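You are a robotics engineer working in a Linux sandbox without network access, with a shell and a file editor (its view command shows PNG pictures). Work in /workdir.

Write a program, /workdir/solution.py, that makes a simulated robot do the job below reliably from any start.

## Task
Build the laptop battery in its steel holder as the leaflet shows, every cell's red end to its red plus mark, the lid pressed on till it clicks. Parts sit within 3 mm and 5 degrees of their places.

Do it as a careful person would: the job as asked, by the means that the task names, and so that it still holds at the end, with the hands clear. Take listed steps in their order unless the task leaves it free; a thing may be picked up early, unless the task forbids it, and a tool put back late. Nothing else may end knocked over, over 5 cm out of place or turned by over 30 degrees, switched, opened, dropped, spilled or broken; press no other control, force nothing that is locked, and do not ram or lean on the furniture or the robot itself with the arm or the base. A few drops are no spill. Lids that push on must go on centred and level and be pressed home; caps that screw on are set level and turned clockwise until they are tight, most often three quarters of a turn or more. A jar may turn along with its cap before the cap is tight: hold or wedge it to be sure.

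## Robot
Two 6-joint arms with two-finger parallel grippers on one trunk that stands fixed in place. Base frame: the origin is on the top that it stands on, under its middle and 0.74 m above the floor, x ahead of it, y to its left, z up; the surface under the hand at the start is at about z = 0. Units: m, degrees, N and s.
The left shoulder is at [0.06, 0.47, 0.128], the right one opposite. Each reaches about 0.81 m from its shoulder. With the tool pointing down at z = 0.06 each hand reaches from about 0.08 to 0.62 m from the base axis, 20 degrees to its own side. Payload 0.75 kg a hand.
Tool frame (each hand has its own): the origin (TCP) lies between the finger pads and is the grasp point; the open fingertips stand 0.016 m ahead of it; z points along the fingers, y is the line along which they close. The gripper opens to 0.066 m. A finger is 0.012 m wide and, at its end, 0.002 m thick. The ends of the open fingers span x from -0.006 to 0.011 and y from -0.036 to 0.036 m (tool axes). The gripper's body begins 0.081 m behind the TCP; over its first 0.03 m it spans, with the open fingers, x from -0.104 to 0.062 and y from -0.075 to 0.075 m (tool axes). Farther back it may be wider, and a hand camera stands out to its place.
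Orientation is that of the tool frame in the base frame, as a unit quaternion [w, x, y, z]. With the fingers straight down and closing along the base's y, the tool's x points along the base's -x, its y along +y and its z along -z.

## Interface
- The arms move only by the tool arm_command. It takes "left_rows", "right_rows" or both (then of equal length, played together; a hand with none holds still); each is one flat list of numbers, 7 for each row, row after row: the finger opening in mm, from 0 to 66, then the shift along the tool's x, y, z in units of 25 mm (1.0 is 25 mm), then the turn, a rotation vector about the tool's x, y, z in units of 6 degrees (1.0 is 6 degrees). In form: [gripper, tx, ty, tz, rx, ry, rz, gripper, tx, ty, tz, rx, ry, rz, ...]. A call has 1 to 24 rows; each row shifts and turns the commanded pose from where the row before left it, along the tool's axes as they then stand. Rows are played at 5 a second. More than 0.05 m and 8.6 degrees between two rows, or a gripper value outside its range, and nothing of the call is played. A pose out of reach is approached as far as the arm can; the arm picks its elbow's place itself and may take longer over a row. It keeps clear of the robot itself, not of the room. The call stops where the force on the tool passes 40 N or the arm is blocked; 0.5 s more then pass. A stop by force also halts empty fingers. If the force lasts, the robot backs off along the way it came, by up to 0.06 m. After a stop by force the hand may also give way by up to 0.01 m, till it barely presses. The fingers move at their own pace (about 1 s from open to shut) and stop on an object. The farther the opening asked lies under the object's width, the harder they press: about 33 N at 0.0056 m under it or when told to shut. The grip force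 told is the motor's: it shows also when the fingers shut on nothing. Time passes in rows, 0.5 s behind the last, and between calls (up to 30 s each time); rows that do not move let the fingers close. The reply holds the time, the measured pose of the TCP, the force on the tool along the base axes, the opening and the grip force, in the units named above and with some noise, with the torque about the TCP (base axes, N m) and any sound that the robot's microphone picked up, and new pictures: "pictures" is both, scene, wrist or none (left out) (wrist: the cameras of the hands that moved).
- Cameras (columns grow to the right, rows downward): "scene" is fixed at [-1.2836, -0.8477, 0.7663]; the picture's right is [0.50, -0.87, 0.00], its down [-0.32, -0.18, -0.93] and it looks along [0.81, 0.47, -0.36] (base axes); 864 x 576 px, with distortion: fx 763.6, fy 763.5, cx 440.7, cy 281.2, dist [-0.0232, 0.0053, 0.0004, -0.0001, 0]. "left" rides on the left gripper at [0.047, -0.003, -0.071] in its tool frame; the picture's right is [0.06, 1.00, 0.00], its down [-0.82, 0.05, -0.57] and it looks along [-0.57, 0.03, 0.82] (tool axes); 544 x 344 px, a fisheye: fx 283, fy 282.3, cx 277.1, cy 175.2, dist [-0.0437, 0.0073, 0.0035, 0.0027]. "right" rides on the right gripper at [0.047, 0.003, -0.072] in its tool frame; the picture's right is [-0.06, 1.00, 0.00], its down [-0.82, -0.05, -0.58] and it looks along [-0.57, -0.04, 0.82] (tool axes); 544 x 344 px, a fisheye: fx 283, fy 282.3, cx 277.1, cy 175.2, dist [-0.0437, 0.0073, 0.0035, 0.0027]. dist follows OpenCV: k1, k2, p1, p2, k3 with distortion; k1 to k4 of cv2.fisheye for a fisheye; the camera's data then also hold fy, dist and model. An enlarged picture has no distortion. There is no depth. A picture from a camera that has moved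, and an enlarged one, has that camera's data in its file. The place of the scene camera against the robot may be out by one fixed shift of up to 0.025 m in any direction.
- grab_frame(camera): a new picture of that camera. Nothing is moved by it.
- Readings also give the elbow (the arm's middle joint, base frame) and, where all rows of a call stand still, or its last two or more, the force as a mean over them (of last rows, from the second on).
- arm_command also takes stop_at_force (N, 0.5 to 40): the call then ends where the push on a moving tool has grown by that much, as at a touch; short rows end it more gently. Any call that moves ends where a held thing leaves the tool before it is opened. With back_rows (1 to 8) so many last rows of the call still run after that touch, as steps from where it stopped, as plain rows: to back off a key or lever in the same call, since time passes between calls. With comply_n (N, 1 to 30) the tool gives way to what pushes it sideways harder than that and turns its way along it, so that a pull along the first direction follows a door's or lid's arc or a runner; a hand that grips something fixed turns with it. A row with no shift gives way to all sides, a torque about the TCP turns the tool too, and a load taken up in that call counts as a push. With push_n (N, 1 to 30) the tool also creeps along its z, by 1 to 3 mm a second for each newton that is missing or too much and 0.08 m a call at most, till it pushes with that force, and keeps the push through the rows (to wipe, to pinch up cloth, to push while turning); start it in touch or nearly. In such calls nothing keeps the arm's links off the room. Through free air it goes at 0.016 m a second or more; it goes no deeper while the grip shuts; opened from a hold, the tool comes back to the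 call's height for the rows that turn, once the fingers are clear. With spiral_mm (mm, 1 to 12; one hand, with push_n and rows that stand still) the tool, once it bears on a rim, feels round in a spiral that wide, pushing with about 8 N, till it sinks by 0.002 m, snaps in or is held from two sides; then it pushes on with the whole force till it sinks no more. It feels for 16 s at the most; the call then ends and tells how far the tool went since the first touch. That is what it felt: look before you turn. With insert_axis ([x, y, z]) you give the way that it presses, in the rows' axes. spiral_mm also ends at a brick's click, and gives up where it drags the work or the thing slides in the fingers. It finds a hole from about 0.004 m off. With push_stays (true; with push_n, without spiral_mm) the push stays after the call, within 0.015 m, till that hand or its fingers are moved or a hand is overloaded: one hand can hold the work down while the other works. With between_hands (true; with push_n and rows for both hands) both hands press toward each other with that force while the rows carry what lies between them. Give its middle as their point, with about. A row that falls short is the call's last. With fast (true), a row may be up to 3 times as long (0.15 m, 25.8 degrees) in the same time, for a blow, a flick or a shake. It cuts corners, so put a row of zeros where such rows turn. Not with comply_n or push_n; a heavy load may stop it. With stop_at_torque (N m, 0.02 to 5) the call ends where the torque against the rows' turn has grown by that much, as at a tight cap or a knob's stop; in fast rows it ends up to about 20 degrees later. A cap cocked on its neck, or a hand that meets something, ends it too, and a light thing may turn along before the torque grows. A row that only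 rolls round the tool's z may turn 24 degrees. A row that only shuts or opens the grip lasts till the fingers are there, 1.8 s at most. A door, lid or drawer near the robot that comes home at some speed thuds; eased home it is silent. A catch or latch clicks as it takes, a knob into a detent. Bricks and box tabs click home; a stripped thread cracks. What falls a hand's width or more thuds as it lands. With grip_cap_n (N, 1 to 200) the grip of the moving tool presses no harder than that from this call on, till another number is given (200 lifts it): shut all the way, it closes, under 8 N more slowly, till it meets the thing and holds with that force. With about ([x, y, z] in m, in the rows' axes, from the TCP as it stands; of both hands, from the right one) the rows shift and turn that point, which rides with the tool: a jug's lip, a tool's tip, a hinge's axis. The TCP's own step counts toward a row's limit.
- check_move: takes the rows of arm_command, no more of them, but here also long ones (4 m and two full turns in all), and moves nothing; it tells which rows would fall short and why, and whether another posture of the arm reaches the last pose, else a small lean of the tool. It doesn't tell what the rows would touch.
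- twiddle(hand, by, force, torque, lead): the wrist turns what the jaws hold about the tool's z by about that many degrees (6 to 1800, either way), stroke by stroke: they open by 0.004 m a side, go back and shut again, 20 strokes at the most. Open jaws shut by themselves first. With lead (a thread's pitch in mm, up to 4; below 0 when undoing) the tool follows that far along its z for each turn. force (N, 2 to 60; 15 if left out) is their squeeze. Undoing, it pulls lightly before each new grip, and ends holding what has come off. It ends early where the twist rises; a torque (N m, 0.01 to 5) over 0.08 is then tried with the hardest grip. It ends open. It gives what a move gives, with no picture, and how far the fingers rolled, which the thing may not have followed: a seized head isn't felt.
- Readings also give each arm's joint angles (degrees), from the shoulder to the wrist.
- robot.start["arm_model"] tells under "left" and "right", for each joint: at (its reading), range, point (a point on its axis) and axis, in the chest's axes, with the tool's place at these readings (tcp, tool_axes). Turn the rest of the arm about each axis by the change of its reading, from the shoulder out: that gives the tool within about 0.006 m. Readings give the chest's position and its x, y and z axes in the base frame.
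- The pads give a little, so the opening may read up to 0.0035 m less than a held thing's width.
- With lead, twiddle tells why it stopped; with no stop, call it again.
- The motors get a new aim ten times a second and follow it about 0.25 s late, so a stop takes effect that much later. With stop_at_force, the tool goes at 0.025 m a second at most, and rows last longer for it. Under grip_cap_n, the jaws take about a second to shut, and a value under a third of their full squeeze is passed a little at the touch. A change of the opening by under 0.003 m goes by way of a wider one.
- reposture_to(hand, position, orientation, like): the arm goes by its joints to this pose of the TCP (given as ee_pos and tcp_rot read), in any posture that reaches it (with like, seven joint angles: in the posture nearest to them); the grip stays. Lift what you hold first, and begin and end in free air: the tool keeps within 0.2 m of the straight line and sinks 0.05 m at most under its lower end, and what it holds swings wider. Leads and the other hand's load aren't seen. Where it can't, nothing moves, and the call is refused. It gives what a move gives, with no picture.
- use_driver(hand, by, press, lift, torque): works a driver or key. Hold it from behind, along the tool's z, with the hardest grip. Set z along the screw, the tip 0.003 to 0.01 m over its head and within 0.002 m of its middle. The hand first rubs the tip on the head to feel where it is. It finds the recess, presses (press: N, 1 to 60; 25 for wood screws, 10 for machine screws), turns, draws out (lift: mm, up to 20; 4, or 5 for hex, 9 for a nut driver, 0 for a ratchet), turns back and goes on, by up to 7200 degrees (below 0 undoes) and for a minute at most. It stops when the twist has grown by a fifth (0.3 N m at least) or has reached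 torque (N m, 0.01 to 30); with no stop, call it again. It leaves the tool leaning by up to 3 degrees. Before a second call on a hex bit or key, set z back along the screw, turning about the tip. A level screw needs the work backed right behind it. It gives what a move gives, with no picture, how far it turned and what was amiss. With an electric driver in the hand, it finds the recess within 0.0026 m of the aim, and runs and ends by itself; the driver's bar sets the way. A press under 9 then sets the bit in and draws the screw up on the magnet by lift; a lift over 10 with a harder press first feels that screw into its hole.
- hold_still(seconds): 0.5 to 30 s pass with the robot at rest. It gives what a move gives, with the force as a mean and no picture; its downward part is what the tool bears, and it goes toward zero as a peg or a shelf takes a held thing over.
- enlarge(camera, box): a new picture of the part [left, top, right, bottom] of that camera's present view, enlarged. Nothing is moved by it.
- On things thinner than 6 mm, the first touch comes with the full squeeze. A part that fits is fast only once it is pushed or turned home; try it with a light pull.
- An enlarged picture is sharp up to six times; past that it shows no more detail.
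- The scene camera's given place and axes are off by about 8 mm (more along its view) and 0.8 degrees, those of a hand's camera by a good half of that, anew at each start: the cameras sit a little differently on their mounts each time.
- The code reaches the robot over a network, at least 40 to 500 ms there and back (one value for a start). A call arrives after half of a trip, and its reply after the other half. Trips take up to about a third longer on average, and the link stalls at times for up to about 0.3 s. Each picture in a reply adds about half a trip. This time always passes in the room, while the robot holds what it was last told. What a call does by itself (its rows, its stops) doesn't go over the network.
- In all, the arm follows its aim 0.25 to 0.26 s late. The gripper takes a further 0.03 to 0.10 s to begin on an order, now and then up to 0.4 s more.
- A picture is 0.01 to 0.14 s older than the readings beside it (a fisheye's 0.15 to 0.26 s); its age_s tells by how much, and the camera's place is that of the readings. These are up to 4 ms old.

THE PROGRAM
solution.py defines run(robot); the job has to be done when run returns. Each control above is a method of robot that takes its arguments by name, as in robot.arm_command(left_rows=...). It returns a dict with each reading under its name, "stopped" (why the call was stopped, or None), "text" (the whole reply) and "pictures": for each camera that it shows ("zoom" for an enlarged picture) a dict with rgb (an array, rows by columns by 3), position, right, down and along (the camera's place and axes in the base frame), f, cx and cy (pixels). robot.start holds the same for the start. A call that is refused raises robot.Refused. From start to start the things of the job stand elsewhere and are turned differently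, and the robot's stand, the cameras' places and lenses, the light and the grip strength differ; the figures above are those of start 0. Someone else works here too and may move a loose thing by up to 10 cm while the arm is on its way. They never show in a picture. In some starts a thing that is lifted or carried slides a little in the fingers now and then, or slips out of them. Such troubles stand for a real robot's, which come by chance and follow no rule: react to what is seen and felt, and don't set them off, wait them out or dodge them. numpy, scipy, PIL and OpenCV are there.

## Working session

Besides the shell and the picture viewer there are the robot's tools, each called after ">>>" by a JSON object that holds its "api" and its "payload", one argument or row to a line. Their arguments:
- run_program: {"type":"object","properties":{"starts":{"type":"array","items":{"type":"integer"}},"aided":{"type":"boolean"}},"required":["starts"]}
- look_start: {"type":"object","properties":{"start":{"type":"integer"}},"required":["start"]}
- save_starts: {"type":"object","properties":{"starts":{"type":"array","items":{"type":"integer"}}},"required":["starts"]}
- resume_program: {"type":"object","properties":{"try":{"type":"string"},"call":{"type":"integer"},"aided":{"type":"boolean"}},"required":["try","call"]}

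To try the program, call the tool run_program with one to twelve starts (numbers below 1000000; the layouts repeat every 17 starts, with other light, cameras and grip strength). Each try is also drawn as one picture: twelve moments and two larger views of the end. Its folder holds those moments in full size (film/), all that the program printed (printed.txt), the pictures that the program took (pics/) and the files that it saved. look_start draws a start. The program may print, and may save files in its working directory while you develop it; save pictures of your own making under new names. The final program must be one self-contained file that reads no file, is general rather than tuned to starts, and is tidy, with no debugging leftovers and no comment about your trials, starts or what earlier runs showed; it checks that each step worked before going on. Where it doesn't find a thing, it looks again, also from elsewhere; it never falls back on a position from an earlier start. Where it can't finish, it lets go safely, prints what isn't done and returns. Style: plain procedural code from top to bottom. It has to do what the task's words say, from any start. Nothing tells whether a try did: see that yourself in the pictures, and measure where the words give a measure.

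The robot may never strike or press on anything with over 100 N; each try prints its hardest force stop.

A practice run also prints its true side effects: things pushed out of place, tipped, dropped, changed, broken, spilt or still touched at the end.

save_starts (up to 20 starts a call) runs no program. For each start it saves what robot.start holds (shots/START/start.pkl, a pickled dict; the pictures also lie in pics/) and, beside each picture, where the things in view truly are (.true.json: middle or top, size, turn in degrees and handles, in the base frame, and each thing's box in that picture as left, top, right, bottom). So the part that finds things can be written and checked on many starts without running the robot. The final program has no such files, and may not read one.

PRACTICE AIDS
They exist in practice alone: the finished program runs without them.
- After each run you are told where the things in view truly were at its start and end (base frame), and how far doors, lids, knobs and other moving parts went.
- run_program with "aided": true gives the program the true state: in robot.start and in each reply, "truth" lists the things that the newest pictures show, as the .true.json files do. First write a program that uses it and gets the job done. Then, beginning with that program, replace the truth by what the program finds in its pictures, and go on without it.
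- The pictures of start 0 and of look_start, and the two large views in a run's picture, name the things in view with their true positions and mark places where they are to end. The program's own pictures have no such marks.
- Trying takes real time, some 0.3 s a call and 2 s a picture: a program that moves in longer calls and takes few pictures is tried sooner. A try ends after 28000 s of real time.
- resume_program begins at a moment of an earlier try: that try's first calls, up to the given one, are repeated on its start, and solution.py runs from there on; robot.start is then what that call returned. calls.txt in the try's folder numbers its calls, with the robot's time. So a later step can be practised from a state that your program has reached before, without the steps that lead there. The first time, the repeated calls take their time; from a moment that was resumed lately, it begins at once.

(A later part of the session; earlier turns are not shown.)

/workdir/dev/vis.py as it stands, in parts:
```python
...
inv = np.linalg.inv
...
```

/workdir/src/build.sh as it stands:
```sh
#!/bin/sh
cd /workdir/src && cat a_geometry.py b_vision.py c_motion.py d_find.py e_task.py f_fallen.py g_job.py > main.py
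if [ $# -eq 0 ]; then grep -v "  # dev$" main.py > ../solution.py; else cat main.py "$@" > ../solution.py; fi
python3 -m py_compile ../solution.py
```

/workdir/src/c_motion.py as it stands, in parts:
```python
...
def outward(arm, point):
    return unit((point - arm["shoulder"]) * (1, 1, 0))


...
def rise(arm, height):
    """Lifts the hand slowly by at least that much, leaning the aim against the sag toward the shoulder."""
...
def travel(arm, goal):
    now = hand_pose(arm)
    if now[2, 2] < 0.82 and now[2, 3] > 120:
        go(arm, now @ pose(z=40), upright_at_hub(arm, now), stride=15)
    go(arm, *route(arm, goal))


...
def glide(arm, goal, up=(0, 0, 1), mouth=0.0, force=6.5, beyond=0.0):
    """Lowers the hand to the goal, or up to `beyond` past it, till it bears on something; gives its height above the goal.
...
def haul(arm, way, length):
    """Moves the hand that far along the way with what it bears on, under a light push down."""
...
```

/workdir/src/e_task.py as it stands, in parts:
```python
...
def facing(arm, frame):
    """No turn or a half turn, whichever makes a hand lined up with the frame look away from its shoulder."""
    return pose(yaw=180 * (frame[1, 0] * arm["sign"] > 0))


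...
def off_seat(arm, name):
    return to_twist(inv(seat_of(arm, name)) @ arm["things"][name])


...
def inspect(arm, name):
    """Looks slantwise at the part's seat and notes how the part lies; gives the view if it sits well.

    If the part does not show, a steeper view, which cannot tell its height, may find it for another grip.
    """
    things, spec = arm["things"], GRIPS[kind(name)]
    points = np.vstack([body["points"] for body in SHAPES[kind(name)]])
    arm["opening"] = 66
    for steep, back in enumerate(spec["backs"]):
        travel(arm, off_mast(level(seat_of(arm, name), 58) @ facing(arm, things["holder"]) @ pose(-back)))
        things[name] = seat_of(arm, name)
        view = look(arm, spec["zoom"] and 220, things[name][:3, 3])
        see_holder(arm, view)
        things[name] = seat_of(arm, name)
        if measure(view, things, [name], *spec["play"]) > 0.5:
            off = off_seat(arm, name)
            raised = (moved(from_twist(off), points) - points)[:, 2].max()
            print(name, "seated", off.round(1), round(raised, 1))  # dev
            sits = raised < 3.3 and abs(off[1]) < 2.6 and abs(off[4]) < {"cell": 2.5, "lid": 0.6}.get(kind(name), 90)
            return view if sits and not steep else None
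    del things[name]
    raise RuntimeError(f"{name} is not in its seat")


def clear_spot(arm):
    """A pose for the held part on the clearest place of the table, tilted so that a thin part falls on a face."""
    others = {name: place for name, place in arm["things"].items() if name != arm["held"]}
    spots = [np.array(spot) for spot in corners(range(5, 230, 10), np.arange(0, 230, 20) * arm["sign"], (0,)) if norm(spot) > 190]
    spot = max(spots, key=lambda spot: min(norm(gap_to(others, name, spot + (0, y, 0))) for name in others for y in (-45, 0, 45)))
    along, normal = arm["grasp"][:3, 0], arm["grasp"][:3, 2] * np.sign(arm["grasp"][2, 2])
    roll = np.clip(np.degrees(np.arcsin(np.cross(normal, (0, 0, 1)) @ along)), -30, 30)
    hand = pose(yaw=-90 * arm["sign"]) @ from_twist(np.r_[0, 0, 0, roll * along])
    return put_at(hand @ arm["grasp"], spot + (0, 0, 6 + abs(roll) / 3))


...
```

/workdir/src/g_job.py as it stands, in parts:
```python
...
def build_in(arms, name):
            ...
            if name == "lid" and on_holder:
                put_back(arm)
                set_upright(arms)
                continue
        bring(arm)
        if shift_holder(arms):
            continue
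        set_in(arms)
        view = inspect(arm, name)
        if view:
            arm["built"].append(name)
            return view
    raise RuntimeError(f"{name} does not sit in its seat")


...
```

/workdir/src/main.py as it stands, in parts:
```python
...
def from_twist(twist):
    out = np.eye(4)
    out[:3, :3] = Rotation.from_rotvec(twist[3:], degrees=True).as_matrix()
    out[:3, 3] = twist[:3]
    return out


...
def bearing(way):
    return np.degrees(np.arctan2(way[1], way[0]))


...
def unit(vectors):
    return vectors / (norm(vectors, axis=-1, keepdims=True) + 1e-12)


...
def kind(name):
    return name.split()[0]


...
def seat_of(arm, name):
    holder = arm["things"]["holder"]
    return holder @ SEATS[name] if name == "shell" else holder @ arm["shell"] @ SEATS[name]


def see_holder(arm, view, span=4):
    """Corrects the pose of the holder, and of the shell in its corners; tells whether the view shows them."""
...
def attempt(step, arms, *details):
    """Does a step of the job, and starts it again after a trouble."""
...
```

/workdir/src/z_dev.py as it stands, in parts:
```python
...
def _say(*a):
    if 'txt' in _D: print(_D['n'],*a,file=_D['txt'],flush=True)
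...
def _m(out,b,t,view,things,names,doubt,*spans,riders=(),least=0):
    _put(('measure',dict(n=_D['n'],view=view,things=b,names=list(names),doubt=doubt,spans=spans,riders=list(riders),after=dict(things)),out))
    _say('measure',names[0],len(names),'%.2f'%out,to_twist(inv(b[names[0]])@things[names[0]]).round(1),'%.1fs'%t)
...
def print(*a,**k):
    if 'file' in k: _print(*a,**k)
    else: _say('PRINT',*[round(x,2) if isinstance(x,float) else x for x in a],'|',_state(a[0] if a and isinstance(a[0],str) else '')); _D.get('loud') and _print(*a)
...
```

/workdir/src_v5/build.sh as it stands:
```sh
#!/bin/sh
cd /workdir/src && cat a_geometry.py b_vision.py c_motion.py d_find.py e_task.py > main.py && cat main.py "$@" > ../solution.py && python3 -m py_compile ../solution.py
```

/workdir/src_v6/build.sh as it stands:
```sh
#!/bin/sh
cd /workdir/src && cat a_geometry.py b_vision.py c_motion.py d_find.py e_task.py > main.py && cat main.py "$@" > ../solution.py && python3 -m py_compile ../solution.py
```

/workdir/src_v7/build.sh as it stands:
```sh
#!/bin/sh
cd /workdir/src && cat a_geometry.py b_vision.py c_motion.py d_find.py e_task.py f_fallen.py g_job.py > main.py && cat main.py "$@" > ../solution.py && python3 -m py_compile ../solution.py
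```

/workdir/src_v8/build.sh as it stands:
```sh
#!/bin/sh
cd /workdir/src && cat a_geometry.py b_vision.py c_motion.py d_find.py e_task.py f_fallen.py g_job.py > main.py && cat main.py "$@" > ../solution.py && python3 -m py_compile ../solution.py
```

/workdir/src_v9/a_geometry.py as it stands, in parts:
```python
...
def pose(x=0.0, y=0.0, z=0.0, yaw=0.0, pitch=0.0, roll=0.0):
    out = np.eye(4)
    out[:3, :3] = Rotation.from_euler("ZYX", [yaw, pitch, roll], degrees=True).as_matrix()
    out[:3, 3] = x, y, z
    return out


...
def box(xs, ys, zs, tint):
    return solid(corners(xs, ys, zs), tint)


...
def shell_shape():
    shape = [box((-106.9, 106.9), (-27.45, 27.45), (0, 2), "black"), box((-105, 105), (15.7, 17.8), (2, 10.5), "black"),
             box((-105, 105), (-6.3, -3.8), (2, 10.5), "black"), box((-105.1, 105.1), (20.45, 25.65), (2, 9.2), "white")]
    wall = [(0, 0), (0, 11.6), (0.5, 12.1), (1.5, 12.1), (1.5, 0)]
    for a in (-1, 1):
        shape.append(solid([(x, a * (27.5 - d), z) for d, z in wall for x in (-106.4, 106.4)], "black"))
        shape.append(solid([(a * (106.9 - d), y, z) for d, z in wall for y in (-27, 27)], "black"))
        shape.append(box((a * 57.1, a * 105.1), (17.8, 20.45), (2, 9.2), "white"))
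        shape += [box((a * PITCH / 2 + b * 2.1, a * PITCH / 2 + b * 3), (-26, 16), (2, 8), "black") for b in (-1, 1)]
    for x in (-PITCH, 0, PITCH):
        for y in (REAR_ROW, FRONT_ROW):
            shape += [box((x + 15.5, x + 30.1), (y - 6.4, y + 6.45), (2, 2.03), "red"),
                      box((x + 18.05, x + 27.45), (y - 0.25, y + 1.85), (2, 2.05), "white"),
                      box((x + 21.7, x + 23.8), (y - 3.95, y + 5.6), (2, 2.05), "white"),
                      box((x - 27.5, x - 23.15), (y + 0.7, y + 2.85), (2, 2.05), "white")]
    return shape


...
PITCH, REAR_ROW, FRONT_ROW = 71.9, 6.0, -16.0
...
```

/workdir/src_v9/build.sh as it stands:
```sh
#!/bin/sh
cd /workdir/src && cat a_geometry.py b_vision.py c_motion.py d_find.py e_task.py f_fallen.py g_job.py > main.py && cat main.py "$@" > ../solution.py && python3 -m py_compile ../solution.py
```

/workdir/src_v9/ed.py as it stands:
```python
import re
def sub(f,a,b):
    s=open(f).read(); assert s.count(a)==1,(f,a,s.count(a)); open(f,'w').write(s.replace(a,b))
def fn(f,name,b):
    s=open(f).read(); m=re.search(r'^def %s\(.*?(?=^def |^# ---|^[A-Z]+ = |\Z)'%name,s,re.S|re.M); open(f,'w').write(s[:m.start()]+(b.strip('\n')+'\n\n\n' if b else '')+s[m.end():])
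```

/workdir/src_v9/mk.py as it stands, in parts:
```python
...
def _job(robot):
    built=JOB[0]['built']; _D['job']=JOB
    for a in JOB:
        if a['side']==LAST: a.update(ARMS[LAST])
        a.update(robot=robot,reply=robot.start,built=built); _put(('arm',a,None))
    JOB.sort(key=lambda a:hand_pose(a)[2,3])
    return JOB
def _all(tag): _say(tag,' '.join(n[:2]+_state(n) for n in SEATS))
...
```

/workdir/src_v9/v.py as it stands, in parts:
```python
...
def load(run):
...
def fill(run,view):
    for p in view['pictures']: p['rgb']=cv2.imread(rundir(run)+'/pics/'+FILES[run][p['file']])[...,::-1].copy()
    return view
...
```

View /workdir/pics/m1.png

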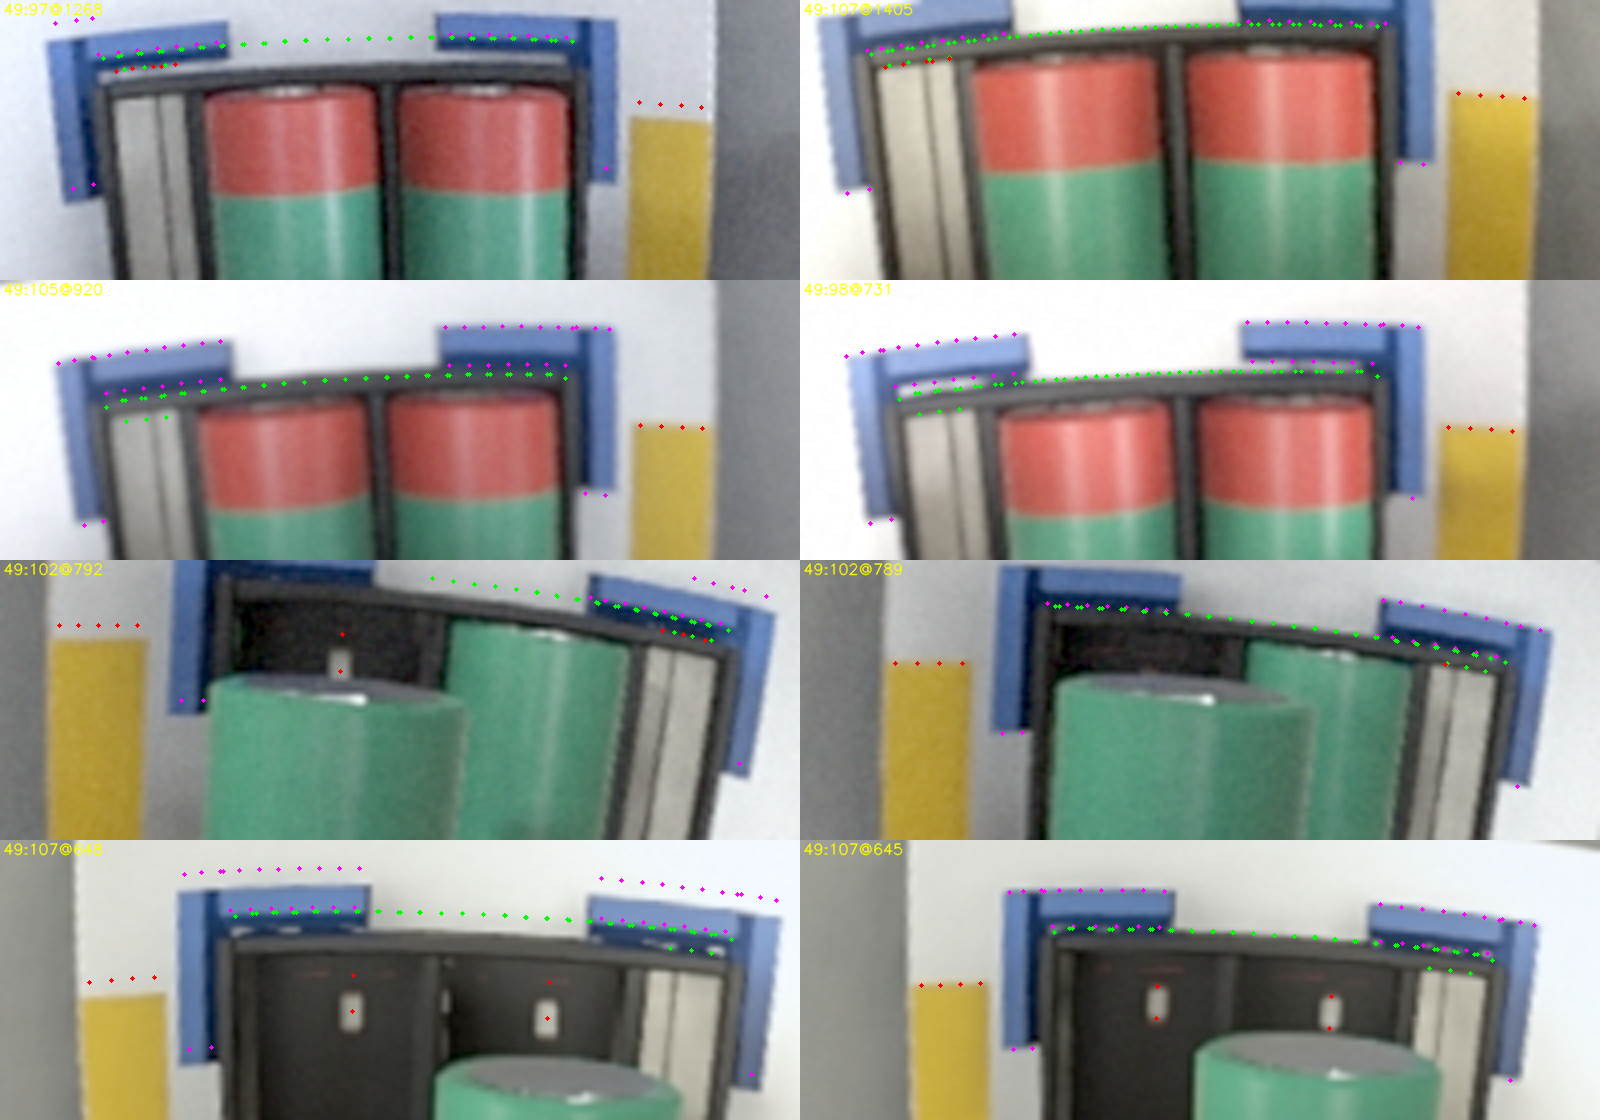

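```bash
cd /workdir/src; cp -r ../src ../src_v10; python3 - <<'E'
from ed import *
sub('a_geometry.py','''        shape += [box((a * PITCH / 2 + b * 2.1, a * PITCH / 2 + b * 3), (-26, 16), (2, 8), "black") for b in (-1, 1)]
''','''        shape += [box((a * PITCH / 2 + b * 2.1, a * PITCH / 2 + b * 3), (-26, 16), (2, 8), "black") for b in (-1, 1)]
        # The shaded slopes of the holder's blue bars would pass for the end walls.
        shape += [box((a * 106.5, a * 110.3), (b * 11, b * 30), (0, 6.4), "hidden") for b in (-1, 1)]
''')
E
./build.sh z_dev.py
cat > al.py <<'E'
from v import *
def one(run):
    L=load(run); out=[]
    M=[(k,r) for t,k,r in L if t=='measure']
    for i,(k,r) in enumerate(M):
        if not k['spans'] or r<0.3 or k['names']!=['holder','shell'] or M[i+2][0]['names']!=['shell']: continue
        view=fill(run,k['view']); things=dict(k['things']); old=M[i+2][0]['after']['shell']
        arm=dict(things=things,built=['shell']+k['riders'],shell=inv(things['holder'])@things['shell'])
        res=[]
        for s in (0,-3,3):
            a=dict(arm,things=dict(things,holder=things['holder']@pose(s))); S.clear()
            see_holder(a,view,k['spans'][0][0]); res.append((S[0],(inv(old)@a['things']['shell'])[0,3],a['shell'][0,3]))
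        out.append((run,k['n'],len(k['riders']),round(r,2),res))
        for p in view['pictures']: del p['rgb']
    return out
S=[]; _m=main.measure
def m(*a,**k): S.append(_m(*a,**k)); return S[-1]
main.measure=m
if __name__=='__main__':
    from multiprocessing import Pool
    R=sum(Pool(2).map(one,sys.argv[1:]),[]); print(len(R),'mean gain',np.mean([o[4][0][0]-o[3] for o in R])); pickle.dump(R,open('/tmp/al.pkl','wb'))
    for o in R:
        d=[q[1] for q in o[4]]
        if abs(d[0])>0.9 or np.ptp(d)>0.6: print(*o[:4],' '.join('%.2f,%.1f'%q[:2] for q in o[4]))
E
time python3 -W ignore al.py 49:96 49:97 49:102 49:103 49:104 49:107 49:99 49:105
```

```text
487 mean gain 0.011445840238662118
49:96 605 6 0.74 0.74,0.0 0.75,-5.4 0.51,0.6
49:96 608 6 0.96 0.96,0.0 0.96,-0.0 0.41,4.8
49:96 816 7 0.96 0.96,0.0 0.50,-1.5 0.64,2.6
49:96 880 7 0.96 0.96,0.0 0.92,-1.2 0.96,0.0
49:97 1042 9 0.94 0.94,0.0 0.94,-0.4 0.94,0.3
49:97 1268 9 0.91 0.86,-2.9 0.86,-2.9 0.86,-2.9
49:97 1293 9 0.76 0.80,-3.1 0.80,-3.1 0.79,-3.1
49:97 1704 9 0.98 0.99,-0.0 0.99,-0.0 0.97,2.4
49:102 531 5 0.6 0.91,2.0 0.91,2.0 0.91,2.0
49:102 559 5 0.92 0.93,1.5 0.93,1.5 0.87,1.8
49:102 588 6 0.99 0.99,0.0 0.99,-0.9 0.99,0.2
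49:102 792 8 0.75 0.88,2.0 0.88,2.0 0.88,2.0
49:102 850 8 0.7 0.87,2.1 0.87,2.1 0.87,2.1
49:102 935 8 0.64 0.91,2.3 0.91,2.3 0.91,2.3
49:102 987 8 0.81 0.80,0.0 0.80,0.0 0.79,1.6
49:102 1031 8 0.76 0.86,2.0 0.86,2.0 0.86,2.0
49:102 1192 9 0.91 0.97,-2.3 0.97,-2.3 0.97,-2.2
49:104 527 5 0.68 0.89,1.8 0.89,1.8 0.89,1.8
49:104 1027 9 0.88 0.96,-2.5 0.96,-2.5 0.96,-2.5
49:107 648 5 0.65 0.93,2.0 0.93,2.0 0.93,2.0
49:107 1227 9 0.94 0.94,0.0 0.92,-1.5 0.94,0.1
49:107 1287 9 0.84 0.96,-2.5 0.96,-2.5 0.96,-2.5
49:99 491 5 0.7 0.94,1.6 0.94,1.6 0.94,1.6
49:105 913 9 0.96 0.97,1.3 0.95,0.0 0.97,1.3
real	9m31.944s
user	17m43.975s
sys	0m12.979s
```

```bash
cd /workdir/src; python3 - <<'E'
from ed import *
fn('c_motion.py','drag','''
def stroke(arm, goal, way, length):
    """Sets the shut fingers on what lies at the goal, and draws it that far along the way."""
    arm["opening"] = 0
    travel(arm, pose(z=30) @ goal)
    glide(arm, goal, force=3, beyond=8)
    haul(arm, way, length)
    rise(arm, 25)


def drag(arm, spot, way, length):
    """A stroke at a spot of the table, with the hand leaning away from the mast."""
    ahead = way * np.sign(way @ outward(arm, spot))
    lean = np.cross((0, 0, 1), unit(spot)) * np.clip(85 - norm(spot) / 2, 0, 22)
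    stroke(arm, pose(*spot) @ from_twist(np.r_[0, 0, 0, lean]) @ pose(yaw=bearing(ahead), pitch=10), way, length)
''')
sub('e_task.py','''            sits = raised < 3.3 and abs(off[1]) < 2.6 and abs(off[4]) < {"cell": 2.5, "lid": 0.6}.get(kind(name), 90)
''','''            highest, steepest = {"cell": (4.8, 2.3), "lid": (3.3, 0.6)}.get(kind(name), (3.3, 90))
            sits = raised < highest and abs(off[1]) < 2.6 and abs(off[4]) < steepest
''')
sub('e_task.py','''def clear_spot(arm):''','''def settle(arm, name):
    """Inspects the part; a cell that rests on a rib or wall with one end is first stroked toward its other end."""
    for left in reversed(range(3)):
        view = inspect(arm, name)
        seat, off = seat_of(arm, name), off_seat(arm, name)
        if view or not left or kind(name) != "cell" or abs(off[1]) > 2.6 or abs(off[4]) > 11:
            return view
        stroke(arm, seat @ pose(z=12) @ facing(arm, seat), np.sign(off[4]) * seat[:3, 0], 5)


def clear_spot(arm):''')
sub('g_job.py','''        view = inspect(arm, name)
        if view:''','''        view = settle(arm, name)
        if view:''')
E
cat mk.py seed.py; cat e18.py; head -c 600 _state.py
```

```text
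# usage: mk.py RUN CALL exp.py  -> dev solution with the state at that call embedded as ARMS, THINGS
from v import *
import base64, subprocess
L=load(sys.argv[1]); n=int(sys.argv[2]); arms={}; things={}; c=-1; job=None
for t,k,r in L:
    if t=='arm': arms[k['side']]=k
    elif t=='glide': arms[k['arm']['side']]=k['arm']; last=k['arm']['side']
    elif t=='measure': things=k['after']
    elif t=='note': job=k; last=None
    elif t!='match':
        c+=1
        if c>n: break
def plain(x):
    if isinstance(x,np.ndarray): return 'np.array(%r)'%x.tolist()
    if isinstance(x,dict): return '{'+','.join('%r:%s'%(k,plain(v)) for k,v in x.items() if k!='reply')+'}'
    if isinstance(x,list): return '['+','.join(map(plain,x))+']'
    if isinstance(x,np.generic): return repr(x.item())
    return repr(x)
open('_state.py','w').write('\nARMS=%s\nTHINGS=%s\nJOB=%s\nLAST=%r\n'%(plain(arms),plain(things),plain(job),last)+'''
def _arms(robot):
    for a in ARMS.values(): a.update(robot=robot,reply=robot.start); _put(('arm',a,None))
    return ARMS
def _job(robot):
    built=JOB[0]['built']; _D['job']=JOB
    for a in JOB:
        if a['side']==LAST: a.update(ARMS[LAST])
        a.update(robot=robot,reply=robot.start,built=built); _put(('arm',a,None))
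    JOB.sort(key=lambda a:hand_pose(a)[2,3])
    return JOB
def _all(tag): _say(tag,' '.join(n[:2]+_state(n) for n in SEATS))
def _truth(arm,name):
    return [((1000*np.array(x['centre'])).round().tolist(),x['yaw'],x['tilt']) for x in arm['reply'].get('truth',[]) if name in x['name']]
''')
subprocess.run(['./build.sh','z_dev.py','_state.py']+sys.argv[3:])
SEED=48; DROPS=['mast','far','shell','lid','skew plate 1','skew plate 2']
_D['max']=2100
def _drop(arm,name,rng):
    u=rng.random(); goals=route(arm,over_seat(arm,48))
    rows=rows_through(arm,goals); k=rng.integers(1,len(rows))
    play(arm,rows[:k])
    _say('PRINT induced drop',name,k,len(rows),hand_pose(arm)[:3,3]); set_opening(arm,min(66,arm['width']+12)); arm['held']=None
    raise RuntimeError('induced')
_job_run=_run
def _run(robot):
    global bring, lower
    rng=np.random.default_rng(SEED+int(1e7*robot.start['left_ee_pos'][0])+int(robot.start['pictures']['left']['rgb'].sum()))
    todo={rng.choice(DROPS)}; skew={rng.choice(['plate 1','plate 2','',''])}; old=bring; oldl=lower
    def bring(arm):
        if arm['held'] in todo: todo.remove(arm['held']); _drop(arm,arm['held'],rng)
        old(arm)
    def lower(arm,slack):
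        if arm['held'] in skew:
            skew.clear(); go(arm,over_seat(arm,27)); y=rng.choice([-4,4]); _say('PRINT induced skew',y)
            glide(arm,over_seat(arm,0)@pose(y),mouth=10,force=3); return True
        return oldl(arm,slack)
    _job_run(robot)

ARMS={'left':{'side':'left','sign':1,'shoulder':np.array([60.0, 470.0, 128.0]),'errors':np.array([0.0730291619071249, 0.16341526077511467, 0.2872279710922577, -1.96695024340401, -1.546723225224395, 0.8207437114060313]),'strain':np.array([0.0, 0.0, 0.0, 0.0, 0.0, 0.0]),'opening':66,'held':None,'things':{'holder':np.array([[0.03813084203995231, 0.9992725668889917, 0.0006131463200553206, 120.71723868800385], [-0.9992721831326595, 0.03813146948872858, -0.0010464472840058035, 21.599441766277007], [-0.0010690662337978088, -0.0005727981457318742, 0.9999992644995653, -0.35069682660896256], [0.0, 0.0,
```

```bash
cd /workdir/src; cat > e20.py <<'E'
def _run(robot):
    global over_seat
    arms=_job(robot); arm=arms[0]; old=over_seat
    _say('PRINT settle',bool(settle(arm,'cell 1'))); arm['built'].append('cell 1')
    over_seat=lambda arm,h: pose(*{'cell 2':1.6,'cell 3':-2.5,'cell 4':-1.6,'cell 5':-1.4}[arm['held']]*arm['things']['holder'][:3,0])@old(arm,h)
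    for name in ('cell 2','cell 3','cell 4','cell 5'):
        attempt(build_in,arms,name); _all('PRINT state')
E
python3 -W ignore mk.py 49:97 380 e20.py
```

```text
(no output)
```

>>> {"api": "resume_program", "payload": {
  "try": "049_start97",
  "call": 380,
  "aided": true
}}

```text
start 97: the program ran to its end; ended at 1091 s after 434 calls; force stops 0; side effects: none; picture: runs/050_start97/film.png
truly, at the start (base frame, m): steel battery holder middle [0.142, 0.012, 0.009], turned -103.0 degrees; lower battery shell middle [0.009, -0.286, 0.006], turned -86.0 degrees; contact plate middle [0.213, -0.211, 0.014], turned -75.0 degrees; contact plate middle [0.223, -0.25, 0.014], turned -75.0 degrees; protection board middle [0.248, -0.334, 0.013], turned -75.0 degrees; lithium cell middle [0.084, 0.298, 0.014], turned 14.0 degrees; lithium cell middle [0.095, 0.249, 0.014], turned -166.0 degrees; lithium cell middle [0.107, 0.201, 0.014], turned 14.0 degrees; lithium cell middle [0.181, 0.321, 0.014], turned 14.0 degrees; lithium cell middle [0.193, 0.273, 0.014], turned 14.0 degrees; lithium cell middle [0.204, 0.224, 0.014], turned -166.0 degrees; battery lid middle [0.09, -0.288, 0.007], turned -91.0 degrees; leaflet middle [0.411, 0.056, 0.133], turned -83.0 degrees; cell rack middle [0.144, 0.261, 0.004], turned -76.0 degrees; slotted parts rack middle [0.235, -0.296, 0.007], turned -75.0 degrees
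truly, at the end (base frame, m): steel battery holder middle [0.142, 0.012, 0.009], turned -103.0 degrees; lower battery shell middle [0.143, 0.011, 0.018], turned -102.0 degrees; contact plate middle [0.146, 0.047, 0.023], turned -102.0 degrees; contact plate middle [0.13, -0.023, 0.023], turned -102.0 degrees; protection board middle [0.164, 0.007, 0.022], turned -102.0 degrees; lithium cell middle [0.084, 0.298, 0.014], turned 14.0 degrees; lithium cell middle [0.112, -0.055, 0.023], turned -102.0 degrees; lithium cell middle [0.149, 0.009, 0.023], turned -102.0 degrees; lithium cell middle [0.127, 0.015, 0.023], turned -103.0 degrees; lithium cell middle [0.164, 0.08, 0.023], turned -103.0 degrees; lithium cell middle [0.133, -0.06, 0.023], turned -102.0 degrees; battery lid middle [0.09, -0.288, 0.007], turned -91.0 degrees; slotted parts rack middle [0.231, -0.301, 0.007], turned -75.0 degrees; cell rack middle [0.144, 0.261, 0.004], turned -76.0 degrees; leaflet middle [0.411, 0.056, 0.133], turned -83.0 degrees
```

```bash
cd /workdir/src; ls ../runs | tail -1; grep "PRINT\|== pick\|Error\|File\|glide" ../runs/050*/dev.txt | sed 's/PRINT //; s/\.0\b//g; s/  */ /g' | cut -c1-170
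```

```text
050_start97
3 cell 1 seated [ 0. 0.2 7.1 -0. -7. -0.1] 10.9 | (1,1,z28,t9)
24 glide 20 steps h=3.2 [-0.2 -0.1 3.2 -0.5 -0.8 -0.3] [0.6 1.9 5.1]
32 cell 1 seated [-0. 0.1 -0.3 0. 0.2 0.1] -0.1 | (-2,1,z23,t0)
32 settle True
33 == pick cell 2 left roll 0 d=280 t= 590.8
54 glide 15 steps h=0.3 [-0.4 0.3 0.3 -0.9 -0.4 0.1] [-0.2 0. 0.7]
82 glide 19 steps h=8.5 [ 2.4 0.4 8.4 1.2 -0.5 -0.2] [-0.2 0.8 9.8]
84 cell 2 held [ 4.5 0.1 9. 1.2 -10.8 -0.4] | (4,-0,z31,t15)
90 cell 2 seated [-0. -1.3 3.8 0. -4.3 -2.2] 6.1 | (1,-2,z26,t10)
112 glide 21 steps h=0.7 [ 0.3 -0.1 0.7 -0.4 -1.4 0.2] [ 0.9 -0.9 3.3]
119 cell 2 seated [-0. -0.3 -0.2 0. -0.4 0.1] 0.1 | (-0,0,z23,t11)
119 state sh(0,0,z18,t0) pl(-1,-0,z22,t9) pl(1,-1,z23,t8) bo(-1,3,z22,t7) ce(1,0,z23,t0) ce(-0,0,z23,t11) ce ce ce ce li
120 == pick cell 3 left roll 0 d=244 t= 702.5
142 glide 16 steps h=0.3 [ 0.1 0.8 0.3 -0.1 0.3 -0.1] [-0.2 0.8 2.3]
170 glide 19 steps h=5.3 [ 1.7 0.2 5.3 0.7 -0.6 -0.2] [-0.7 1.1 8.5]
172 cell 3 held [-1. 0.3 6.7 0.7 8.3 -0. ] | (-1,-0,z28,t9)
178 cell 3 seated [-0. -0.2 3.3 0. 6.9 -0.1] 7.2 | (-2,-2,z28,t9)
197 glide 18 steps h=3.1 [ 0.6 0.1 3.1 -0.5 -1.2 -0.1] [ 0.7 -0.1 6.9]
207 cell 3 seated [-0. -0.2 1. -0. -0.3 0.1] 1.2 | (-0,-1,z23,t0)
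207 state sh(0,0,z18,t0) pl(0,-0,z23,t0) pl(0,-1,z23,t8) bo(-1,3,z22,t7) ce(-0,0,z23,t0) ce(-1,-0,z23,t11) ce(-0,-1,z23,t0) ce ce ce li
208 == pick cell 4 left roll -0 d=230 t= 813.1
229 glide 16 steps h=-0.9 [ 0.3 1.4 -0.9 0.9 0.1 0.2] [-0.2 -0.5 1.1]
259 glide 21 steps h=8.6 [ 2.8 0.4 8.5 0.9 -0.7 -0.2] [ 0. -0.4 7.5]
261 cell 4 held [-1.7 -0.6 10.9 0.9 11.9 0.1] | (1,-0,z31,t14)
287 glide 21 steps h=10.6 [ 3. 0. 10.2 1.6 -0.1 -0. ] [-0.9 0.5 6.4]
289 cell 4 held [-0.6 -1. 10.6 1.6 0.3 0.3] | (-0,-1,z32,t1)
295 cell 4 seated [-0. -0.3 -0.7 0. 0.8 -0.1] -0.2 | (-1,1,z23,t1)
295 state sh(-0,1,z18,t0) pl(-0,1,z23,t0) pl(1,1,z23,t4) bo(-0,3,z22,t7) ce(0,1,z23,t0) ce(-1,1,z23,t12) ce(0,1,z23,t0) ce(-1,1,z23,t1) ce ce li
296 == pick cell 5 left roll -0 d=198 t= 920.4
317 glide 15 steps h=-0.6 [-0.2 -0.1 -0.6 -0.5 0.3 -0.2] [ 0. -0.2 1. ]
344 glide 18 steps h=9.3 [ 2.5 0. 9.3 0.8 -1.4 -0.1] [ 1.2 -0.8 7. ]
346 cell 5 held [ 0.5 -1. 10.9 0.8 11. 0. ] | (1,-0,z33,t12)
371 glide 20 steps h=11 [ 3.6 -0.2 10.4 1. -1.2 0.2] [-0.5 2.7 9.5]
373 cell 5 held [ 0.1 -1.3 11.2 0.9 -0.4 0.5] | (2,-1,z32,t1)
395 glide 17 steps h=10.3 [ 2.8 0.2 10. 0.8 -2.7 0. ] [0.2 0.5 7.9]
397 cell 5 held [-3.1 -0.9 10.9 0.8 3.1 0.1] | (-1,-1,z32,t3)
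403 cell 5 seated [-0. -0.6 1.3 0. 3.4 0.7] 3.2 | (-1,-1,z26,t7)
424 glide 20 steps h=0.4 [ 0.1 0.1 0.4 -0.3 -0.4 0.1] [-0.1 1.8 6. ]
434 cell 5 seated [-0. -0.3 -0.3 -0. -0.4 0.3] -0.1 | (0,1,z23,t0)
434 state sh(1,1,z18,t0) pl(1,1,z23,t0) pl(1,1,z23,t0) bo(-0,3,z22,t7) ce(0,1,z23,t11) ce(1,1,z23,t11) ce(1,0,z23,t0) ce(0,2,z23,t0) ce(0,1,z23,t0) ce li
```

```bash
cd /workdir/src; ./build.sh; awk 'length>135{print FILENAME":"FNR": "length": "$0}' [a-g]_*.py; cat > un.py <<'E'
import ast,re,collections
s=open('../solution.py').read(); t=ast.parse(s)
uses=collections.Counter(n.id for n in ast.walk(t) if isinstance(n,ast.Name) and isinstance(n.ctx,ast.Load))
for n in t.body:
    names=[n.name] if isinstance(n,ast.FunctionDef) else [x.id for x in ast.walk(n) if isinstance(x,ast.Name) and isinstance(x.ctx,ast.Store)] if isinstance(n,ast.Assign) else [a.asname or a.name for a in n.names] if isinstance(n,(ast.Import,ast.ImportFrom)) else []
    for m in names:
        if not uses[m]: print('unused',m)
    if isinstance(n,ast.FunctionDef):
        st={x.id for x in ast.walk(n) if isinstance(x,ast.Name) and isinstance(x.ctx,ast.Store)}|{a.arg for a in n.args.args}; ld={x.id for x in ast.walk(n) if isinstance(x,ast.Name) and isinstance(x.ctx,ast.Load)}
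        if st-ld-{'_'}: print(n.name,st-ld)
E
python3 un.py; grep -n "#" ../solution.py | grep -v "# -----"
```

```text
b_vision.py:176: 136:             "yellow": (blue < -0.45) & (red > -0.05) & (red < 0.3), "tan": (blue > -0.45) & (blue < -0.13) & (red > 0.03) & (red < 0.3),
c_motion.py:91: 150:     go(arm, pose(*5 * outward(arm, start[:3, 3]) + (0, 0, 14)) @ start, pose(*6 * outward(arm, start[:3, 3]) + (0, 0, height + 14)) @ start, stride=6)
d_find.py:153: 140:         if score > (0.78 if wanted == "cell" and not on_holder else 0.62) and all(norm(spot[:2, 3] - other[:2, 3]) > 14 for other in spots):
e_task.py:8: 144:          "plate": {"hand": pose(z=10.5, yaw=90), "width": 3.6, "open": 16, "free": 30, "mouth": 10, "force": 3, "zoom": 190, "backs": (35, -30),
e_task.py:10: 143:          "board": {"hand": pose(0, 2.4, 11.2), "width": 6.4, "open": 18, "free": 22, "mouth": 10, "force": 3.5, "zoom": 190, "backs": (45, 10),
e_task.py:104: 142:     group = [other for other in RACKED if "rack" in things and other in things and is_near(things[other], things["rack"] @ RACKED[other], 10)]
e_task.py:151: 137:     make_room(arms, max(seeing, key=lambda arm: (arm["held"] == name, arm["things"][name][1, 3] * arm["sign"] + 150 * (arm is arms[0]))))
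f_fallen.py:8: 144:           "fallen_board": {"tint": "moss", "least": 0.02, "rolls": (0, 50, 90, 135, 180, 230, 310), "own": pose(y=-8, roll=-90) @ pose(yaw=180),
f_fallen.py:33: 137:         found = start @ from_twist(fit(views, model, lambda view, x: inv(view["camera"]) @ start @ from_twist(x), (12, 12, 6, 15, 10, 8),
unused run
110:        # The shaded slopes of the holder's blue bars would pass for the end walls.
159:# The mix of red, green and blue that rises on entering a body of each tint.
165:# Where the parts stand in the parts rack.
167:# Where the shell belongs on the holder and the other parts on the shell, in the leaflet's order.
402:HAND = pose(2.5, 0, 16, pitch=180)  # the hand's frame in the tool's
403:STRAIGHT = pose(pitch=90)[:3, :3]  # the tool's axes when the wrist is not bent
626:SHOWN = 0.35  # the least score at which a thing counts as seen
627:# For each kind: the height of its tell-tale colours, those colours, the height of its origin and the least score in a map.
833:# For each kind: the hand's pose on it; the width held; the openings to take it and to let it go; the height over its
834:# seat at which it enters; the push that shows that it has landed; the width of the enlargements; how far behind the
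835:# seat the hand stands to look at it; how it may move in the fingers and lie in its seat (a doubt and a search for each).
865:    if name in WIDE:  # something may lie beside its middle
942:    if name in WIDE:  # one side of it may rest on something
1079:    if arm["held"] == "board":  # the rear finger has to clear the shell's wall
1153:# A fallen part's origin is at its middle, its x along it and its y toward its top edge. For each kind: its tint and
1154:# least score in a map; the rolls at which it may lie; its own frame in the fallen one; and the grips on it, each as the
1155:# hand's x, the hand's yaw and the opening.
1206:        # The bright parts of these things would pass for a plate.
1265:        # Square to each other, the two hands would touch.
1270:        with suppress(RuntimeError):  # the part may leave the giver's fingers by itself
1296:            with suppress(RuntimeError):  # if it is not in its seat, it may still be in its rack
1313:LEAN = 0.8  # how far the top of an upright plate may seem to be from over its slot
```

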